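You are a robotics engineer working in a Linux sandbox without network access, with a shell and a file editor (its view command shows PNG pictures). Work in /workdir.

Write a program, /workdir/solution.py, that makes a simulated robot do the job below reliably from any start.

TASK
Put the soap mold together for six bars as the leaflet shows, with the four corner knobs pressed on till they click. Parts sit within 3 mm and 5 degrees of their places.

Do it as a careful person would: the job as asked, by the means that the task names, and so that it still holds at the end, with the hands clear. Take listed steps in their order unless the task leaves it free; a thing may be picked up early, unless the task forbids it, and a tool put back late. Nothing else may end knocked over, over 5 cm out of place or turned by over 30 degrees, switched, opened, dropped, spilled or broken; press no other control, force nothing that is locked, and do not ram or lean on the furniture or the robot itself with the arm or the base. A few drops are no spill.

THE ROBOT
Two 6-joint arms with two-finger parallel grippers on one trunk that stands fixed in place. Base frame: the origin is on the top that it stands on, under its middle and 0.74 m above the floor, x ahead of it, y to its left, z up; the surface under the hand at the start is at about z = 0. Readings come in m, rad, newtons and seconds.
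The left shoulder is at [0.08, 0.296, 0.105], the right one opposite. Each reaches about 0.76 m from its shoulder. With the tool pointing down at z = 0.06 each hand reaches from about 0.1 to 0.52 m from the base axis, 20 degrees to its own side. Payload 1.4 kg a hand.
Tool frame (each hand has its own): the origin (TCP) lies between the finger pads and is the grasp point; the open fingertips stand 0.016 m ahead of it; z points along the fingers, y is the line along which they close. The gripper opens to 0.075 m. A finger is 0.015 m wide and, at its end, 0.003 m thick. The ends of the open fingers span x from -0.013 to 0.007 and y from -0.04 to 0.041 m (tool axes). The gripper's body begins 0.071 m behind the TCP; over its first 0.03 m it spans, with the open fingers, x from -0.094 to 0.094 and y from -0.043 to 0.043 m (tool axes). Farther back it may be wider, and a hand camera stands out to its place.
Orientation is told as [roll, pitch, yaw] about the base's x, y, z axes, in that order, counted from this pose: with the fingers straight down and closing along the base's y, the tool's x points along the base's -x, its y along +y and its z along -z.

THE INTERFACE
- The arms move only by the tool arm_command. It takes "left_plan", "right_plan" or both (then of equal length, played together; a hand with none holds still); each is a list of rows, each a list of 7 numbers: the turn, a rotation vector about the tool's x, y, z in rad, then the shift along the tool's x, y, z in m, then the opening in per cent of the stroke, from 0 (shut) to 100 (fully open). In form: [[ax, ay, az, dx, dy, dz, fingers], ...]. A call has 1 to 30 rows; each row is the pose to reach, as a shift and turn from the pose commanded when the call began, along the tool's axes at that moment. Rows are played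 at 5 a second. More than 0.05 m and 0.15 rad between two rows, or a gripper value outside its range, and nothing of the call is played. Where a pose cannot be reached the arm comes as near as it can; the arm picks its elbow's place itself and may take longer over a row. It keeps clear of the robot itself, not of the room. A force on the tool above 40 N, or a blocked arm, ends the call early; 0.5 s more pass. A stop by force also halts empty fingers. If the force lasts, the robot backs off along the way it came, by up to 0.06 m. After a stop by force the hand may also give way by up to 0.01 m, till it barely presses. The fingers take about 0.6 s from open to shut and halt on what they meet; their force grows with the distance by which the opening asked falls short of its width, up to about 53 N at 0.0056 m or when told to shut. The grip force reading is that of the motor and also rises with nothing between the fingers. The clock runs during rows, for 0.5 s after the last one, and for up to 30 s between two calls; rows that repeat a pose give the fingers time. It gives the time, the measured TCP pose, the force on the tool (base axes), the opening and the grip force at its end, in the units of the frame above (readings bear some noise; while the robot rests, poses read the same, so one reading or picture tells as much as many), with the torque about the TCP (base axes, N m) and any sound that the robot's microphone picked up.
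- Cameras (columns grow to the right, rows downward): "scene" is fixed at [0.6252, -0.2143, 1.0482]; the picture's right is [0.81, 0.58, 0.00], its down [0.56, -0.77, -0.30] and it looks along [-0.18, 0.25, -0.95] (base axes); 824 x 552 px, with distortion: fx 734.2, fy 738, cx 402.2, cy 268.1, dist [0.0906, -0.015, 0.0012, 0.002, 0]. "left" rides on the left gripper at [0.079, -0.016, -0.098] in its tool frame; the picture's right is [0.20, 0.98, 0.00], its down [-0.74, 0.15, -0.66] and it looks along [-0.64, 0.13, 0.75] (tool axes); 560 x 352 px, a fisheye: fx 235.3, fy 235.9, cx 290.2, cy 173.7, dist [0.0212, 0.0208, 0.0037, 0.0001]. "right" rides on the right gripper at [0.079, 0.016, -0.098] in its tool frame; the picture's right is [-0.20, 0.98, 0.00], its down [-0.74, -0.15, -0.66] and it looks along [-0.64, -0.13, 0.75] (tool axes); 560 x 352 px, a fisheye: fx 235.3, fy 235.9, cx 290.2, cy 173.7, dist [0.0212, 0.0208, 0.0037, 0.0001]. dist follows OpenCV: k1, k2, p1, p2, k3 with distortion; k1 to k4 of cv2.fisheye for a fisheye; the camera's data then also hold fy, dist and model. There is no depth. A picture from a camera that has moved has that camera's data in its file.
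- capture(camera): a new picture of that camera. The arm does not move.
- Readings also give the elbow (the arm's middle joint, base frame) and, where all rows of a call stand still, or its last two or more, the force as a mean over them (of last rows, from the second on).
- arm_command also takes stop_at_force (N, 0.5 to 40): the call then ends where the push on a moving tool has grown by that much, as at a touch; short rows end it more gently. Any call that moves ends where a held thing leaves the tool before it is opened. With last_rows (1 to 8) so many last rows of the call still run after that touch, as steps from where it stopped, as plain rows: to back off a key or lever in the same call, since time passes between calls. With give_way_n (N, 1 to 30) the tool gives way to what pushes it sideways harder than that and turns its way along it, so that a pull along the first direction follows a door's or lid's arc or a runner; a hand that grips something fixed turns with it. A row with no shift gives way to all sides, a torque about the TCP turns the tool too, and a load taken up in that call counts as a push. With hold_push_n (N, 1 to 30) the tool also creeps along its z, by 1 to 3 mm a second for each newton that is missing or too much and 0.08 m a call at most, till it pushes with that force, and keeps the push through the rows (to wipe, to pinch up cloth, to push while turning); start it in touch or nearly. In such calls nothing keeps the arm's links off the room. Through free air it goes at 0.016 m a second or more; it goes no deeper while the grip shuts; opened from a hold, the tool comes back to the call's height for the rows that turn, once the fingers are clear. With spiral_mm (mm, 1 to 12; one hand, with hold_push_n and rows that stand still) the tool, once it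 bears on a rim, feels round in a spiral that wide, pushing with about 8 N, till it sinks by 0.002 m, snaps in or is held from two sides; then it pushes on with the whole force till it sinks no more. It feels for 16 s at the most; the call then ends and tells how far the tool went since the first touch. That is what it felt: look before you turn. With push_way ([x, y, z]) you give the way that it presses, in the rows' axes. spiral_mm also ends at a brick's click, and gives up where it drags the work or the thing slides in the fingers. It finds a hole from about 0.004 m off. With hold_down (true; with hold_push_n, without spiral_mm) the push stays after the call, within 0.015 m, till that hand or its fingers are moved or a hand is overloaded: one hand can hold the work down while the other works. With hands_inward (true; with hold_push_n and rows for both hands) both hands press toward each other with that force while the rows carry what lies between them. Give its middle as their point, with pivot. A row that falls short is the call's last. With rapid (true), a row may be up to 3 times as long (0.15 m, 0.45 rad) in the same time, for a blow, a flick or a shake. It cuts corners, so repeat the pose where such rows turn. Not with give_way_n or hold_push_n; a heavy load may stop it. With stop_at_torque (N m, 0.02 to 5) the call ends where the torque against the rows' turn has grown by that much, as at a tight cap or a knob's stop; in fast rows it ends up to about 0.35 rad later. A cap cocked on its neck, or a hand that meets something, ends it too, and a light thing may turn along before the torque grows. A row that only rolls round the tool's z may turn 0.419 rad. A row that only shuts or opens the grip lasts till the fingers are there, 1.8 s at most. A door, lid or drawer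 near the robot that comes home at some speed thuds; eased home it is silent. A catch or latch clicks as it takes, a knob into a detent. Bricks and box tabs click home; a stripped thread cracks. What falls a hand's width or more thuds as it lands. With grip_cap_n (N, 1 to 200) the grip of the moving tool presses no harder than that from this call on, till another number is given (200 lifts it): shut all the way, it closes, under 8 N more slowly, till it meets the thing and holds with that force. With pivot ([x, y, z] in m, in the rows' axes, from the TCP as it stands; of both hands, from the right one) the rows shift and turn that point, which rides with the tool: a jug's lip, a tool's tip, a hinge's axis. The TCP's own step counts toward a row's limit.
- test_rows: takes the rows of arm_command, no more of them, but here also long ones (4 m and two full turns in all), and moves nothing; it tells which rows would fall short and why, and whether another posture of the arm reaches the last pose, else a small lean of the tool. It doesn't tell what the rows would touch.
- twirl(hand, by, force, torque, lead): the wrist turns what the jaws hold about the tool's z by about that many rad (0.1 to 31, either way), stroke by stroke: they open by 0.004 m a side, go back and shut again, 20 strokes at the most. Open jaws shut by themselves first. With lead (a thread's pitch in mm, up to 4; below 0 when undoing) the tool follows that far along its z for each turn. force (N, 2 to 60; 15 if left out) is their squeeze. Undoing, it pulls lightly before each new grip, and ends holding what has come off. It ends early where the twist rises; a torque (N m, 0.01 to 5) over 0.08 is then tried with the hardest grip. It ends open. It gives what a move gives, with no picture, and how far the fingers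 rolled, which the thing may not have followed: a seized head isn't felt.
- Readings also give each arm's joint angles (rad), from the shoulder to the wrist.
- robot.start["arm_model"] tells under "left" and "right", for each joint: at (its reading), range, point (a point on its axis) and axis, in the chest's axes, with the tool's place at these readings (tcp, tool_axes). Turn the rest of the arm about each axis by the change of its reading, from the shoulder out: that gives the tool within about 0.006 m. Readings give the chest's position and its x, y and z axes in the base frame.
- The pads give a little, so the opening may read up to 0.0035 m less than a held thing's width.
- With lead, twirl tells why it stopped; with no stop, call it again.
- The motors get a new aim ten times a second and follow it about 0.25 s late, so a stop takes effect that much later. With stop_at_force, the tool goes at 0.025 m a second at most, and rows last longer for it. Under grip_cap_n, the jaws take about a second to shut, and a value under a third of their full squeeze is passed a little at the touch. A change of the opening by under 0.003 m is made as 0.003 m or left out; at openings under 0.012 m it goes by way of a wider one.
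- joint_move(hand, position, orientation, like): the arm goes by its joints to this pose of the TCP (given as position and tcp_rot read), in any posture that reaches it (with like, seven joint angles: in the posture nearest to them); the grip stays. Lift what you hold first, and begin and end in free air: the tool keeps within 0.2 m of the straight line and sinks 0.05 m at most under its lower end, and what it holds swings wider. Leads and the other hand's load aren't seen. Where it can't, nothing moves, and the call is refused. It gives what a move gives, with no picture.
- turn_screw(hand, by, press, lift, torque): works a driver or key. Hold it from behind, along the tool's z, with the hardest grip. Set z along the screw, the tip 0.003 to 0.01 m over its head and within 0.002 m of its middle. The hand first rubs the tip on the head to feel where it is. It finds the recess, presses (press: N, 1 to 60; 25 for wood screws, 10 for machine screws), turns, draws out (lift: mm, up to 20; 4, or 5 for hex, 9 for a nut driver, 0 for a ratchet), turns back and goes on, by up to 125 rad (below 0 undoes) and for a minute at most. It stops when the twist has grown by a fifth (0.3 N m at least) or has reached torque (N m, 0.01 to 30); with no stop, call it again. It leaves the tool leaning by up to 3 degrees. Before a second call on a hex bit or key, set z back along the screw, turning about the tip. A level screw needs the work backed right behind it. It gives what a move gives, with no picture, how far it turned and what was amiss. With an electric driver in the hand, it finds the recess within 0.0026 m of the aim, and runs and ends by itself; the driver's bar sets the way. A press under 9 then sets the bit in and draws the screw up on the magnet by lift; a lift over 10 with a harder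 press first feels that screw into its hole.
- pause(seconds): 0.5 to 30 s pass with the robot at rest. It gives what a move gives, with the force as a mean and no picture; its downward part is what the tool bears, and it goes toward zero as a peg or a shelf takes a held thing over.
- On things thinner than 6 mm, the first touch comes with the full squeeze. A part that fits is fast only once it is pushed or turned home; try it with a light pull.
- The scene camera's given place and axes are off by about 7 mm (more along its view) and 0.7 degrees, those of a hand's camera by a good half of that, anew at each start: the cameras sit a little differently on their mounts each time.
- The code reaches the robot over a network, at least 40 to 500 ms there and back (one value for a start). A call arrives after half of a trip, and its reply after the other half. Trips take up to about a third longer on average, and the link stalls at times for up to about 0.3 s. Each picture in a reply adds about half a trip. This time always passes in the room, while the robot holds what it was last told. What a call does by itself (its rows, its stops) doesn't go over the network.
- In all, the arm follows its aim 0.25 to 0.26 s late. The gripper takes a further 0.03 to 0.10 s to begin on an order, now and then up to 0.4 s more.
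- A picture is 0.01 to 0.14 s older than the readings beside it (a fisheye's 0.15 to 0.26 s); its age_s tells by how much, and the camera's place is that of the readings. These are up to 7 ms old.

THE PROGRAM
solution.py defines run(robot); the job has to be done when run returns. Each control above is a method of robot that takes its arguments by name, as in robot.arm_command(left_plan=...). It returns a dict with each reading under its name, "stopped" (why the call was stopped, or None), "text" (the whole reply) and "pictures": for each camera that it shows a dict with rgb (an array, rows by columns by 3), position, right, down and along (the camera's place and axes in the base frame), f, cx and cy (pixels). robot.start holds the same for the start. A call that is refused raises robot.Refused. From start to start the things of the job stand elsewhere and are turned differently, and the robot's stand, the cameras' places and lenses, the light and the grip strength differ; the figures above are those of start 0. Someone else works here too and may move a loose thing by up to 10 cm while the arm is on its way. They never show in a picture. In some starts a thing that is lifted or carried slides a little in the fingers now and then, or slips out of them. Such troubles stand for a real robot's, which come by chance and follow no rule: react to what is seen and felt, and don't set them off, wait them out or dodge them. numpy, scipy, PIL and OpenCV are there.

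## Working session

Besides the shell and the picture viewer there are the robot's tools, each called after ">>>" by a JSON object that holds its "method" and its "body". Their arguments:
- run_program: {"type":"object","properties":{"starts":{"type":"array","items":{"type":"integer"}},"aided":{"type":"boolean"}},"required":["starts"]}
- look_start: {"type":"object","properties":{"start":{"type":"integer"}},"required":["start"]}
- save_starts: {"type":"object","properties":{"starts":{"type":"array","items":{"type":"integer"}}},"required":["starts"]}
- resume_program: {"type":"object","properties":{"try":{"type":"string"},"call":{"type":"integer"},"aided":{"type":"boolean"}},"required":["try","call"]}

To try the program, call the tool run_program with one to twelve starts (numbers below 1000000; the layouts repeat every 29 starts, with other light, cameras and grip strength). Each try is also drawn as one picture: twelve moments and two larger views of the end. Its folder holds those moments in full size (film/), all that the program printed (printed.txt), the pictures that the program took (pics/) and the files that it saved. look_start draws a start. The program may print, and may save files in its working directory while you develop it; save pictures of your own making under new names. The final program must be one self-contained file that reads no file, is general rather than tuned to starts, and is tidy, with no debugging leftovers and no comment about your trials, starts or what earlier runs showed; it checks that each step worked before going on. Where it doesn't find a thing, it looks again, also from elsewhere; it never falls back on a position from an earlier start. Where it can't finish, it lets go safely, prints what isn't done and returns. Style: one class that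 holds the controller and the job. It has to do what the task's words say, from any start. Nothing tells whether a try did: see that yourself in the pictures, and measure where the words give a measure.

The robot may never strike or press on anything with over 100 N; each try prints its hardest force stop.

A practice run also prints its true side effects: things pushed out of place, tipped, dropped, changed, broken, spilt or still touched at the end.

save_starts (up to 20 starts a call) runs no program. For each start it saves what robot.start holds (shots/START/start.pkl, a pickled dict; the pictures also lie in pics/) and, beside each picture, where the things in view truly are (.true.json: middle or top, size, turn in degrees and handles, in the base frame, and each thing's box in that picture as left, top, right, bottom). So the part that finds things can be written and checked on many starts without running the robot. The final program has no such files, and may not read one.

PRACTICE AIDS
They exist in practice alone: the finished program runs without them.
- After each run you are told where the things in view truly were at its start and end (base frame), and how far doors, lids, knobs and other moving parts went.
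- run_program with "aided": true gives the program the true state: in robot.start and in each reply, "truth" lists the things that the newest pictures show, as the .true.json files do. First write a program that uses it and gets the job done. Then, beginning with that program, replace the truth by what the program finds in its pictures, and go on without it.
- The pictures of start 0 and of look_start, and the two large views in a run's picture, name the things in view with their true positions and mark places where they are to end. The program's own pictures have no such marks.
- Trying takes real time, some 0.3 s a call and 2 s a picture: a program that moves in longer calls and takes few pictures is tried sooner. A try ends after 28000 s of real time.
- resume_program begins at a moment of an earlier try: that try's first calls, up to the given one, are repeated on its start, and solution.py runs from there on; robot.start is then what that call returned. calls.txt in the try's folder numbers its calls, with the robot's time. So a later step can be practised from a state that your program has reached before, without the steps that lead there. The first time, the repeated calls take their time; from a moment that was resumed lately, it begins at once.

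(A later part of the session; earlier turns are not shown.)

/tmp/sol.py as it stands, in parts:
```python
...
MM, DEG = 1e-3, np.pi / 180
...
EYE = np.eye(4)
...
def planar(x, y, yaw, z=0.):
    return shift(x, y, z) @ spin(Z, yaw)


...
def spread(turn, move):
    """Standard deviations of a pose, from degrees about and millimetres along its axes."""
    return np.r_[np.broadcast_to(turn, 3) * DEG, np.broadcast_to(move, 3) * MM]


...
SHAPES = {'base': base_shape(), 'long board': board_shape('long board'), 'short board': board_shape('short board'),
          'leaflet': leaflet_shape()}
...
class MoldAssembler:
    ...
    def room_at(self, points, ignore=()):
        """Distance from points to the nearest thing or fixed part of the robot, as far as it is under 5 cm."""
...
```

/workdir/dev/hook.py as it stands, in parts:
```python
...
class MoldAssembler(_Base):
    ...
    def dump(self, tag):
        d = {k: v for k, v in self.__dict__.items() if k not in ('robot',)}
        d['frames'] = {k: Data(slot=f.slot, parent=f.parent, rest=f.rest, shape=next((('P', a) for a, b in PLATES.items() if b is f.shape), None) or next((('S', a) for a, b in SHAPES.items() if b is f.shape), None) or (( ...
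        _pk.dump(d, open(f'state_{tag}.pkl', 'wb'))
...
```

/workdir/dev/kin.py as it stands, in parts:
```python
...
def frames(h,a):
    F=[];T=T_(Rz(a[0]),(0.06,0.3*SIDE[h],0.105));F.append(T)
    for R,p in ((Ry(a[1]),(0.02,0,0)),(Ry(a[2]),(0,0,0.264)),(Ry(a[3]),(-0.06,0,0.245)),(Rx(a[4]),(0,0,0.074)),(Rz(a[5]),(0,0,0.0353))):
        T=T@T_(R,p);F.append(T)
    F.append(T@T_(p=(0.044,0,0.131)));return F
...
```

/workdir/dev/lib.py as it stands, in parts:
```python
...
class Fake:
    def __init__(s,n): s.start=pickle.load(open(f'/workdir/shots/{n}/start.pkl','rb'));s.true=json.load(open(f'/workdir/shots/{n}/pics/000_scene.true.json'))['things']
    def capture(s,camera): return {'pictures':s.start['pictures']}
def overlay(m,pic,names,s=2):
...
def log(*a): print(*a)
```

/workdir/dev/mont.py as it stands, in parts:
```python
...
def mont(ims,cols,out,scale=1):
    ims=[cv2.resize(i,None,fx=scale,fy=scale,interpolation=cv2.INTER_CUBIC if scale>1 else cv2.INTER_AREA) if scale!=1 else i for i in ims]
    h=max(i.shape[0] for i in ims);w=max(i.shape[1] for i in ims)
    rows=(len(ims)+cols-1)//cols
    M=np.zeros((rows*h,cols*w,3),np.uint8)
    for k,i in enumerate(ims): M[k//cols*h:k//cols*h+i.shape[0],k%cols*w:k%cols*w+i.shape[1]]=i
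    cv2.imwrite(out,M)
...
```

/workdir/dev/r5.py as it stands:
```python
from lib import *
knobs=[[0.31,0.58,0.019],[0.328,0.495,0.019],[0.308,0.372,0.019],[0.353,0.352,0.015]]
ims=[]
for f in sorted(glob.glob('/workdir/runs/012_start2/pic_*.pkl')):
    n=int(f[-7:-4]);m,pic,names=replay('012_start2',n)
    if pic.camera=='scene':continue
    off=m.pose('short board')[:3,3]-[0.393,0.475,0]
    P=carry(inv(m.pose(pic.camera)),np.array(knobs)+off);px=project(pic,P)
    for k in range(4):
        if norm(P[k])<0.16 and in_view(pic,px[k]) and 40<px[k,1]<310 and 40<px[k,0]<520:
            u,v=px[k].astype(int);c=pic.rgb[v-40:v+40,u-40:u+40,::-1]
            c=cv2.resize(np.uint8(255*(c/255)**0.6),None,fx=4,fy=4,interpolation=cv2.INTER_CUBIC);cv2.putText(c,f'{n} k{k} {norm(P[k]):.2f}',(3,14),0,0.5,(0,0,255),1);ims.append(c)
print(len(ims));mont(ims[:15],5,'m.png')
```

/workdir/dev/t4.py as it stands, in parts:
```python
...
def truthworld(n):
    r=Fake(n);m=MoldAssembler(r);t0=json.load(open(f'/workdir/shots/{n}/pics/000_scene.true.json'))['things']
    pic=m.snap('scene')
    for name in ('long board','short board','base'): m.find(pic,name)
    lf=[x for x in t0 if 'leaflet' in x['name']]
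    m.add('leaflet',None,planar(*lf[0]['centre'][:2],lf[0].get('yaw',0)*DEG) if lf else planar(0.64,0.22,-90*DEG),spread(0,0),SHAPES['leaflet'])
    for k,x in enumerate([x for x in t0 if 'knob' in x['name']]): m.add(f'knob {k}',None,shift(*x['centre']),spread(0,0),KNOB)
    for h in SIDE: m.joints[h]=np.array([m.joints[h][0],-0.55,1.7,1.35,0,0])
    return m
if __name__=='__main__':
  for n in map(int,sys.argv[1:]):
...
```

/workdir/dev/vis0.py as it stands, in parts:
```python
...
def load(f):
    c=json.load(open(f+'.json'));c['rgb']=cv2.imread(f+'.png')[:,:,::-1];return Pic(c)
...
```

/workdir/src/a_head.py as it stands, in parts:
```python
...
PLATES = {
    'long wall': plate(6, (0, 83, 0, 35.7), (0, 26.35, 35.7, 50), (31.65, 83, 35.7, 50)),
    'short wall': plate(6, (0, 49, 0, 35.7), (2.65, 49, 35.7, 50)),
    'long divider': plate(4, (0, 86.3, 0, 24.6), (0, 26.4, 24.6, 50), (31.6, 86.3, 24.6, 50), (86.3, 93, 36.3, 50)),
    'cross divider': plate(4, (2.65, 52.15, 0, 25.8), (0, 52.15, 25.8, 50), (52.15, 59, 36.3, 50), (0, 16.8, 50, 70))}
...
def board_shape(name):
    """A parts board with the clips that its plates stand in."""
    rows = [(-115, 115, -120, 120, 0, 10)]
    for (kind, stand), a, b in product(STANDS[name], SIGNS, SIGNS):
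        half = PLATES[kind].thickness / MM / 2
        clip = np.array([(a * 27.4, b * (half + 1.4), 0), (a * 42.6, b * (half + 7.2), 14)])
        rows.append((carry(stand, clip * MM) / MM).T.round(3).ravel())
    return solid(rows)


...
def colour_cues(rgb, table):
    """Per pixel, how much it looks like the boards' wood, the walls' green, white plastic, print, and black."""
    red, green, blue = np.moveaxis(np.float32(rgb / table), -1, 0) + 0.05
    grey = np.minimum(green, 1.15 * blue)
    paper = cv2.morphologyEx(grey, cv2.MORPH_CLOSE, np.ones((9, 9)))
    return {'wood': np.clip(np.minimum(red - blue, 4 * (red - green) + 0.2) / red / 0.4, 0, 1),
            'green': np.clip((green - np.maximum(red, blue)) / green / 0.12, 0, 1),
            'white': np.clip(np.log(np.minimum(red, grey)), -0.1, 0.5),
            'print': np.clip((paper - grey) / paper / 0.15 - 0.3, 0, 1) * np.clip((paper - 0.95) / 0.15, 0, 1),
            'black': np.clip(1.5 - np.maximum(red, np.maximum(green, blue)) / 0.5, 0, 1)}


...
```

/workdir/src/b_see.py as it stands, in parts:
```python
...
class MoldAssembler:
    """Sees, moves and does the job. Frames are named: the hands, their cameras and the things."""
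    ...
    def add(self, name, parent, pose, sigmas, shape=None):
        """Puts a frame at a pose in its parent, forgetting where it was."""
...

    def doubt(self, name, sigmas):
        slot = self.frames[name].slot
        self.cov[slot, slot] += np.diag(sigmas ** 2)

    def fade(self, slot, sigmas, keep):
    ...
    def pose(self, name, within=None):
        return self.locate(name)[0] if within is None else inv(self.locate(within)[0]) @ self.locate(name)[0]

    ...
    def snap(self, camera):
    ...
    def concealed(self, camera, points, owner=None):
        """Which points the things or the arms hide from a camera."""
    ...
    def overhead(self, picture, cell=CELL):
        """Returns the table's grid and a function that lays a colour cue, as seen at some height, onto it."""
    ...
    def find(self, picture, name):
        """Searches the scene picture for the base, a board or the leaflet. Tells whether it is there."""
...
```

View /workdir/dev/m.png

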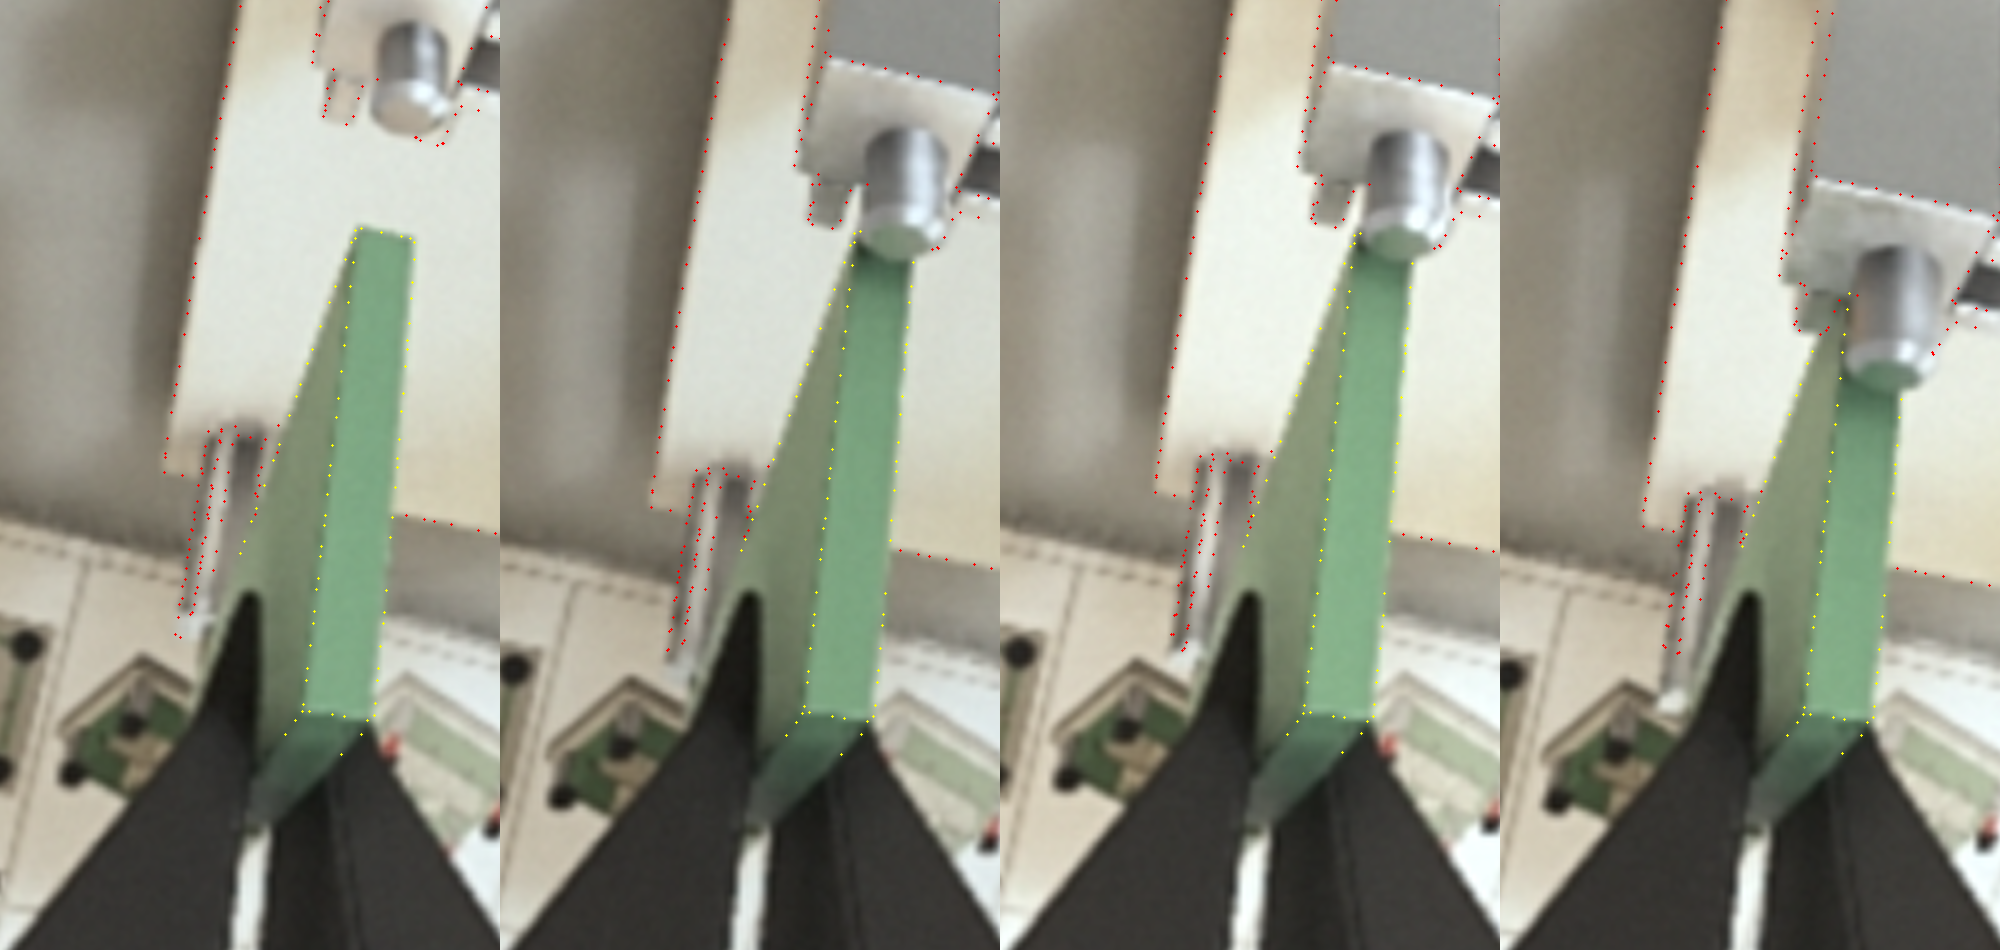

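```bash
cd /workdir/dev; sed -i "s/if pic.camera=='scene':continue/if pic.camera=='scene' or n<8:continue/; s/norm(P\[k\])<0.16/norm(P[k])<0.2/" r5.py; export OMP_NUM_THREADS=1 OPENBLAS_NUM_THREADS=1; python3 r5.py && python3 -c "
import cv2;i=cv2.imread('m.png');print(i.shape)"
```

```text
1
(320, 1600, 3)
```

```bash
cd /workdir && python3 - <<'EOF'
def sub(path, old, new, count=1):
    s=open(path).read()
    assert old in s, (path, old)
    open(path,'w').write(s.replace(old,new,count))
sub('src/b_see.py','''    def doubt(self, name, sigmas):
        slot = self.frames[name].slot
        self.cov[slot, slot] += np.diag(sigmas ** 2)
''','''    def doubt(self, name, sigmas, axes=EYE):
        """Makes a frame's pose less sure: about its own axes, and along them or some others that are given in it."""
        slot, root = self.frames[name].slot, np.diag(sigmas)
        root[3:] = axes[:3, :3] @ root[3:]
        self.cov[slot, slot] += root @ root.T
''')
open('src/b_see.py','a').write('''
    def dark_spots(self, picture):
        """Where the scene picture shows black spots of a knob's size, the clearest first."""
        grid, lay = self.overhead(picture, 2 * MM)
        black = lay('black', 0.016)
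        radius = np.hypot(*np.mgrid[-15:16, -15:16]) * 2 * MM
        disc, ring = radius < 0.011, abs(radius - 0.024) < 0.004
        votes = cv2.filter2D(black, -1, disc / disc.sum() - 1.3 * ring / ring.sum())
        peaks = (votes == cv2.dilate(votes, np.uint8(radius < 0.02))) & (votes > 0.35)
        places = np.c_[grid[peaks], np.full(peaks.sum(), 0.016)][np.argsort(-votes[peaks])]
        self.votes = -np.sort(-votes[peaks])[~self.concealed('scene', places) & (self.room_at(places) > -0.005)]
        return places[~self.concealed('scene', places) & (self.room_at(places) > -0.005)]
''')
EOF
cd dev; cat > t5.py <<'EOF'
from t4 import *
def world(n):
    r=Fake(n);m=MoldAssembler(r);pic=m.snap('scene')
    for name in ('long board','short board','base'): m.find(pic,name)
    lf=[x for x in r.true if 'leaflet' in x['name']]
    m.add('leaflet',None,planar(*lf[0]['centre'][:2],lf[0].get('yaw',0)*DEG) if lf else planar(0.64,0.22,-90*DEG),spread(0,0),SHAPES['leaflet'])
    sb=min([x for x in r.true if x['name']=='parts board'],key=lambda x:norm(m.pose('short board')[:2,3]-x['centre'][:2]))
    off=np.r_[m.pose('short board')[:2,3]-sb['centre'][:2],0]
    return r,m,pic,off
if __name__=='__main__':
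  for n in map(int,sys.argv[1:]):
    r,m,pic,off=world(n);K=np.array([x['centre'] for x in r.true if 'knob' in x['name']])+off
    S=m.dark_spots(pic)
    print(n,len(K),' '.join(f"{v:.2f}/{norm(K[:,:2]-s[:2],axis=1).min()*1000:.0f}"+(f'{s[:2]}' if norm(K[:,:2]-s[:2],axis=1).min()>0.012 else '') for s,v in zip(S,m.votes)),flush=True)
EOF
export OMP_NUM_THREADS=1 OPENBLAS_NUM_THREADS=1; (python3 t5.py $(seq 0 15) > /tmp/a.txt & python3 t5.py $(seq 16 31) > /tmp/b.txt; wait); cat /tmp/a.txt /tmp/b.txt
```

```text
0 4 0.72/5 0.66/4 0.63/4 0.60/2 0.44/656[1.008 0.108] 0.40/248[0.096 0.366] 0.38/606[0.95  0.042] 0.37/478[0.734 0.442]
1 4 0.79/3 0.67/3 0.54/4 0.54/5 0.39/612[0.954 0.034] 0.37/118[0.276 0.17 ] 0.36/677[1.016 0.096]
2 4 0.68/5 0.66/3 0.55/4 0.43/4 0.42/154[0.198 0.274] 0.40/494[-0.038  0.03 ] 0.37/560[-0.07 -0.03]
3 4 0.72/5 0.70/8 0.56/4 0.55/640[0.94  0.042] 0.39/520[0.816 0.094] 0.38/187[0.018 0.334] 0.36/237[ 0.078 -0.224]
4 4 0.87/4 0.72/7 0.72/6 0.53/606[0.95  0.032] 0.51/5 0.44/497[0.842 0.088] 0.42/379[0.724 0.088] 0.41/417[0.762 0.088] 0.41/449[0.794 0.086] 0.38/198[0.006 0.328] 0.38/500[0.842 0.014] 0.37/663[1.008 0.094] 0.35/455[0.796 0.014]
5 4 0.73/3 0.73/1 0.67/4 0.55/5 0.48/314[0.186 0.358] 0.46/702[1.    0.104] 0.37/674[0.964 0.16 ] 0.36/543[0.668 0.438]
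6 4 0.74/6 0.64/5 0.53/614[0.94  0.054] 0.50/4 0.43/17[0.34  0.204] 0.40/329[0.064 0.384] 0.36/395[0.726 0.104] 0.35/509[0.842 0.096]
7 4 0.65/5 0.65/6 0.58/6 0.53/602[0.942 0.038] 0.45/12 0.42/508[0.84  0.098] 0.41/171[-0.008  0.34 ] 0.39/430[0.76  0.098] 0.37/393[0.722 0.098] 0.36/667[1.    0.104]
8 4 0.69/2 0.65/4 0.62/4 0.61/5 0.55/445[ 0.074 -0.408] 0.55/180[0.196 0.316] 0.43/811[0.994 0.09 ] 0.41/134[0.252 0.16 ] 0.39/754[0.938 0.024] 0.38/158[-0.002  0.29 ]
9 4 0.70/5 0.68/3 0.68/3 0.65/4 0.40/660[1.002 0.11 ] 0.37/614[0.946 0.044]
10 4 0.80/5 0.54/83[0.266 0.172] 0.54/5 0.53/3 0.42/660[1.004 0.108] 0.37/616[0.948 0.04 ] 0.35/163[0.004 0.314]
11 4 0.82/5 0.71/4 0.62/4 0.50/6 0.46/699[0.998 0.106] 0.36/422[ 0.444 -0.374] 0.35/424[ 0.054 -0.39 ]
12 4 0.71/3 0.68/8 0.63/4 0.42/640[0.946 0.042] 0.40/5
13 4 0.76/5 0.68/3 0.50/601[0.938 0.032] 0.49/5 0.48/4 0.44/113[-0.026  0.038]
14 4 0.79/3 0.74/5 0.51/600[0.964 0.038] 0.49/4 0.48/6 0.48/340[0.056 0.382] 0.45/207[ 0.482 -0.116] 0.38/337[0.698 0.106]
15 4 0.65/5 0.61/5 0.52/642[0.93  0.044] 0.51/6 0.42/6 0.36/413[0.694 0.102] 0.35/529[0.812 0.096]
16 4 0.74/4 0.74/1 0.64/4 0.59/3 0.45/235[0.    0.302] 0.42/650[0.994 0.102] 0.38/545[0.7   0.432] 0.38/589[0.938 0.036]
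17 4 0.71/6 0.68/3 0.51/6 0.50/594[0.946 0.05 ] 0.44/5 0.38/120[0.006 0.048] 0.36/211[ 0.056 -0.186]
18 4 0.83/6 0.79/3 0.74/2 0.53/230[0.002 0.39 ] 0.53/710[0.952 0.156] 0.51/6 0.45/739[0.986 0.114] 0.45/240[-0.05   0.334] 0.36/518[0.766 0.098]
19 4 0.70/4 0.59/624[0.958 0.04 ] 0.49/4 0.39/535[0.864 0.036] 0.37/520[0.868 0.108] 0.35/434[0.754 0.034] 0.35/643[ 0.96  -0.014]
20 4 0.66/4 0.62/6 0.56/605[0.952 0.032] 0.48/168[0.088 0.37 ] 0.45/122[0.262 0.16 ] 0.45/11 0.40/170[0.008 0.338] 0.36/537[0.758 0.422] 0.35/390[0.738 0.096]
21 4 0.77/5 0.60/5 0.52/5 0.51/619[0.954 0.044] 0.49/160[0.094 0.374] 0.40/4 0.40/139[0.318 0.172]
22 4 0.86/10 0.76/3 0.72/4 0.60/8
23 4 0.69/2 0.64/4 0.58/5 0.44/408[ 0.494 -0.346] 0.41/643[0.958 0.028] 0.40/5 0.35/701[1.012 0.096]
24 4 0.71/6 0.65/3 0.53/5 0.50/622[0.952 0.038] 0.45/7 0.35/111[0.014 0.046]
25 4 0.77/5 0.54/3 0.52/640[ 0.332 -0.254] 0.46/757[ 0.094 -0.334] 0.41/537[ 0.008 -0.046] 0.40/5
26 4 0.77/4 0.75/5 0.70/3 0.52/3 0.49/123[0.258 0.18 ] 0.44/590[0.938 0.052] 0.38/399[ 0.52  -0.262] 0.37/646[0.996 0.12 ]
27 4 0.80/5 0.74/2 0.64/4 0.59/6 0.44/226[-0.018  0.308] 0.43/674[0.986 0.106] 0.35/647[0.948 0.16 ]
28 4 0.68/4 0.59/6 0.55/8 0.51/4 0.45/646[0.996 0.104] 0.43/89[0.274 0.174] 0.41/170[0.01 0.31] 0.40/52[0.322 0.172] 0.37/611[0.96  0.156]
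29 4 0.87/4 0.56/606[0.946 0.048] 0.53/4 0.42/6 0.40/5 0.37/289[ 0.47 -0.11] 0.37/377[0.722 0.1  ] 0.36/489[0.836 0.104]
30 4 0.75/8 0.74/12[0.34  0.018] 0.65/9 0.56/333[ 0.342 -0.308] 0.54/258[-0.1    0.062] 0.54/277[-0.022  0.426] 0.47/130[0.288 0.22 ] 0.47/708[1.036 0.078] 0.42/12[0.17  0.218] 0.42/144[0.346 0.168] 0.40/636[0.95  0.164] 0.40/419[0.744 0.086] 0.40/197[ 0.512 -0.05 ] 0.36/499[0.826 0.082]
31 4 0.66/6 0.66/4 0.60/3 0.49/5 0.38/154[0.202 0.268] 0.38/908[ 0.712 -0.472]
```

```bash
cd /workdir/dev; cat > t6.py <<'EOF'
from lib import *
ims=[]
for n in (3,6,7,12,13,15,19,20,21,23,25,29,30,9):
    r=Fake(n);rgb=r.start['pictures']['scene']['rgb']
    for x in r.true:
        if 'knob' in x['name']:
            b=x['box'];u,v=(b[0]+b[2])//2,(b[1]+b[3])//2
            c=cv2.copyMakeBorder(rgb[:,:,::-1],30,30,30,30,0)[v+6:v+54,u+6:u+54]
            c=cv2.resize(c,None,fx=4,fy=4,interpolation=cv2.INTER_CUBIC);cv2.putText(c,f"{n} t{x['tilt']} {rgb[v,u]}",(3,12),0,0.4,(0,0,255),1);ims.append(c)
mont(ims,8,'m.png')
EOF
python3 t6.py
```

```text
(no output)
```

View /workdir/dev/m.png

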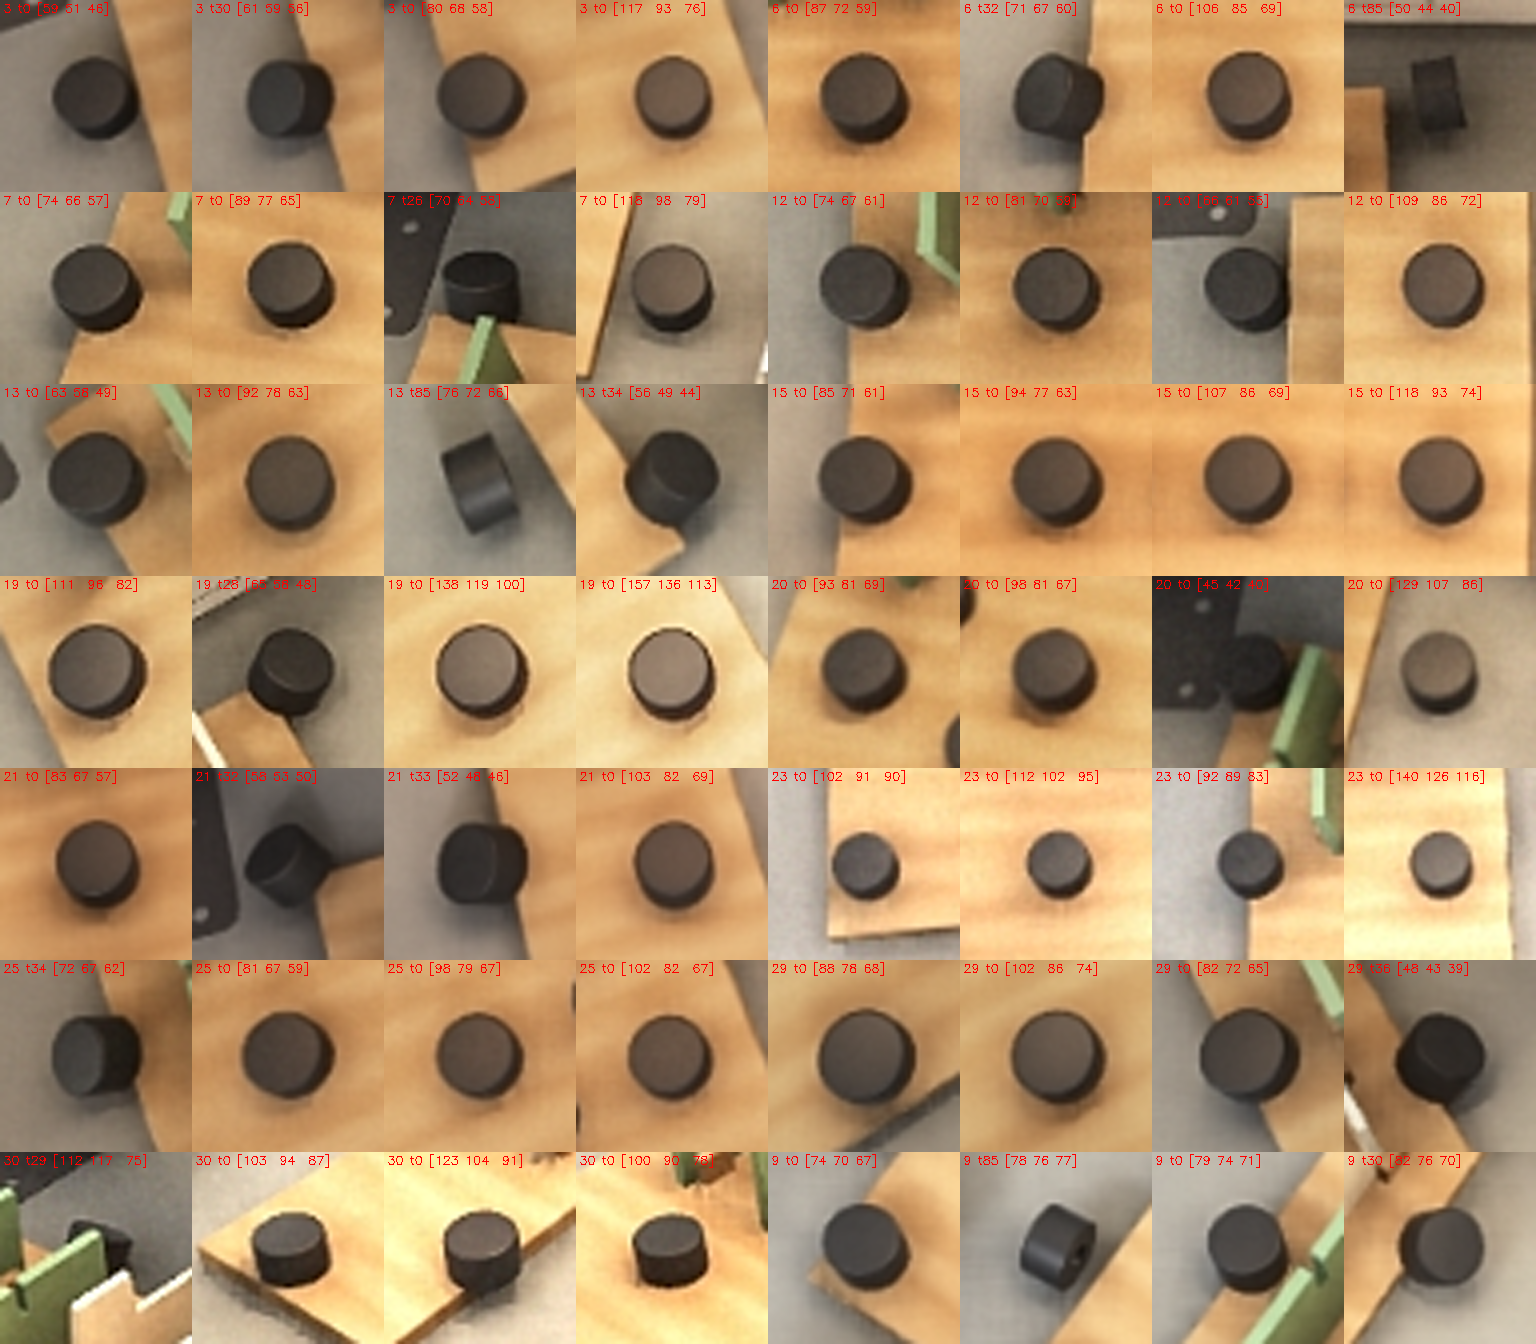

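```bash
cd /workdir && python3 - <<'EOF'
def sub(path, old, new, count=1):
    s=open(path).read()
    assert old in s, (path, old)
    open(path,'w').write(s.replace(old,new,count))
sub('src/a_head.py',"""            'black': np.clip(1.5 - np.maximum(red, np.maximum(green, blue)) / 0.5, 0, 1)}""",
"""            'dark': -np.log(np.maximum(red, np.maximum(green, blue)))}""")
sub('src/a_head.py',"white plastic, print, and black.","white plastic or print, and its darkness.")
s=open('src/b_see.py').read()
a=s.index("    def dark_spots")
s=s[:a]+'''    def dark_spots(self, picture):
        """Where the scene picture shows spots of a knob's size that are darker than all around, the clearest first."""
        cell, height = 2 * MM, 0.016
        grid, lay = self.overhead(picture, cell)
        dark, votes = lay('dark', height), 0
        for angle in np.arange(16) * np.pi / 8:
            *inside, outside = (np.roll(dark, np.int32(np.round(radius / cell * np.r_[np.cos(angle), np.sin(angle)])), (0, 1))
                                for radius in (6 * MM, 10 * MM, 13 * MM, 22 * MM))
            votes = votes + np.clip((np.max(inside, 0) + np.mean(inside, 0)) / 2 - outside, -0.2, 0.3) / 4.8
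        votes = cv2.blur(votes, (3, 3)) - cv2.blur(lay('green', height) + lay('wood', height) ** 4 / 2, (9, 9))
        peaks = (votes == cv2.dilate(votes, np.ones((19, 19)))) & (votes > 0.35)
        places = np.c_[grid[peaks], np.full(peaks.sum(), height)][np.argsort(-votes[peaks])]
        self.votes = -np.sort(-votes[peaks])[~self.concealed('scene', places) & (self.room_at(places) > -0.005)]
        return places[~self.concealed('scene', places) & (self.room_at(places) > -0.005)]
'''
open('src/b_see.py','w').write(s)
EOF
cd dev; cat > t5.py <<'EOF'
from t4 import *
def world(n):
    r=Fake(n);m=MoldAssembler(r);pic=m.snap('scene');f=f'/tmp/world{n}.pkl'
    if os.path.exists(f):
        m.state,m.cov,fr=pickle.load(open(f,'rb'))
        for k,(slot,parent,rest) in fr.items(): m.frames[k]=Data(slot=slot,parent=parent,rest=rest,shape=SHAPES.get(k) or PLATES.get(k[:-2]))
    else:
        for name in ('long board','short board','base'): m.find(pic,name)
        lf=[x for x in r.true if 'leaflet' in x['name']]
        m.add('leaflet',None,planar(*lf[0]['centre'][:2],lf[0].get('yaw',0)*DEG) if lf else planar(0.64,0.22,-90*DEG),spread(0,0),SHAPES['leaflet'])
        pickle.dump((m.state,m.cov,{k:(v.slot,v.parent,v.rest) for k,v in m.frames.items()}),open(f,'wb'))
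    sb=min([x for x in r.true if x['name']=='parts board'],key=lambda x:norm(m.pose('short board')[:2,3]-x['centre'][:2]))
    off=np.r_[m.pose('short board')[:2,3]-sb['centre'][:2],0]
    return r,m,pic,off
if __name__=='__main__':
  for n in map(int,sys.argv[1:]):
    r,m,pic,off=world(n);K=np.array([x['centre'] for x in r.true if 'knob' in x['name']])+off
    S=m.dark_spots(pic)
    print(n,' '.join(f"{v:.2f}"+(f'{s[:2].round(2)}' if norm(K[:,:2]-s[:2],axis=1).min()>0.012 else '*') for s,v in zip(S[:6],m.votes)),flush=True)
EOF
export OMP_NUM_THREADS=1 OPENBLAS_NUM_THREADS=1; (python3 t5.py $(seq 0 15) > /tmp/a.txt & python3 t5.py $(seq 16 31) > /tmp/b.txt; wait); cat /tmp/a.txt /tmp/b.txt
```

```text
0 1.00* 1.00* 1.00* 1.00* 0.89[ 0.48 -0.11] 0.87[0.95 0.04]
1 1.00* 1.00* 0.98* 0.95* 0.89[-0.09  0.04] 0.84[0.96 0.03]
2 1.00* 1.00* 0.99* 0.98[0.2  0.27] 0.96* 0.83[-0.05  0.03]
3 1.00* 1.00* 1.00* 0.99* 0.95[0.94 0.04] 0.90[ 0.56 -0.04]
4 1.00* 1.00* 1.00* 0.99* 0.97[0.95 0.03] 0.87[ 0.48 -0.09]
5 1.00* 1.00* 1.00* 1.00* 0.90[0.06 0.36] 0.89[0.66 0.44]
6 1.00* 0.99* 0.99* 0.95[0.34 0.2 ] 0.94[0.94 0.05] 0.88[0.06 0.39]
7 1.00* 1.00* 0.99* 0.96[0.94 0.04] 0.94* 0.92[ 0.44 -0.07]
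8 1.00* 1.00* 1.00* 0.99[ 0.08 -0.41] 0.93* 0.86[0.94 0.03]
9 1.00* 1.00* 1.00* 1.00* 0.88[0.95 0.04] 0.83[0.73 0.45]
10 1.00* 1.00* 0.98* 0.96* 0.89[0.95 0.04] 0.87[ 0.54 -0.1 ]
11 1.00* 1.00* 1.00* 1.00* 0.88[ 0.47 -0.03] 0.87[ 0.5  -0.03]
12 1.00* 1.00* 1.00* 0.99* 0.93[ 0.5  -0.13] 0.91[0.95 0.04]
13 1.00* 1.00* 0.99* 0.98* 0.87[ 0.43 -0.11] 0.87[0.94 0.03]
14 1.00* 1.00* 1.00* 1.00* 0.99* 0.94[0.97 0.04]
15 1.00* 0.99* 0.99* 0.99* 0.95[0.93 0.04] 0.85[ 0.53 -0.07]
16 1.00* 1.00* 1.00* 0.96* 0.93[0.94 0.03] 0.84[0.7  0.44]
17 1.00* 1.00[ 0.4 -0.2] 0.99* 0.99* 0.94[0.95 0.05] 0.93[0.36 0.12]
18 1.00* 0.99* 0.98* 0.98* 0.92[-0.09  0.04] 0.91[-0.    0.39]
19 1.00* 1.00* 1.00* 0.99* 0.98[0.96 0.04] 0.85[ 0.96 -0.02]
20 1.00* 1.00* 1.00* 0.97[0.95 0.03] 0.87[0.51 0.01] 0.85[0.62 0.03]
21 1.00* 0.99* 0.99* 0.99* 0.92[0.96 0.04] 0.92[ 0.47 -0.05]
22 1.00* 1.00* 1.00* 1.00* 0.95[0.01 0.33] 0.85[0.08 0.63]
23 1.00* 1.00* 1.00* 1.00* 0.93[0.96 0.03] 0.83[ 0.49 -0.35]
24 1.00* 1.00* 0.99* 0.98* 0.90[0.95 0.04] 0.88[ 0.49 -0.03]
25 1.00* 1.00* 1.00* 0.99* 0.94[ 0.33 -0.25] 0.82[ 0.   -0.05]
26 1.00* 1.00* 1.00* 0.97* 0.91[0.94 0.05] 0.87[ 0.52 -0.26]
27 1.00* 1.00* 0.99* 0.98* 0.82[ 0.55 -0.06] 0.81[-0.06  0.01]
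28 1.00* 1.00* 1.00* 0.93* 0.87[ 0.49 -0.11] 0.86[ 0.54 -0.09]
29 1.00* 1.00* 0.99* 0.99* 0.96[0.95 0.05] 0.96[ 0.47 -0.11]
30 0.99[0.34 0.02] 0.95[ 0.51 -0.05] 0.95[-0.02  0.43] 0.94* 0.92[1.04 0.08] 0.92[ 0.56 -0.03]
31 1.00* 1.00* 0.99* 0.97* 0.96[0.21 0.27] 0.94[0.03 0.39]
```

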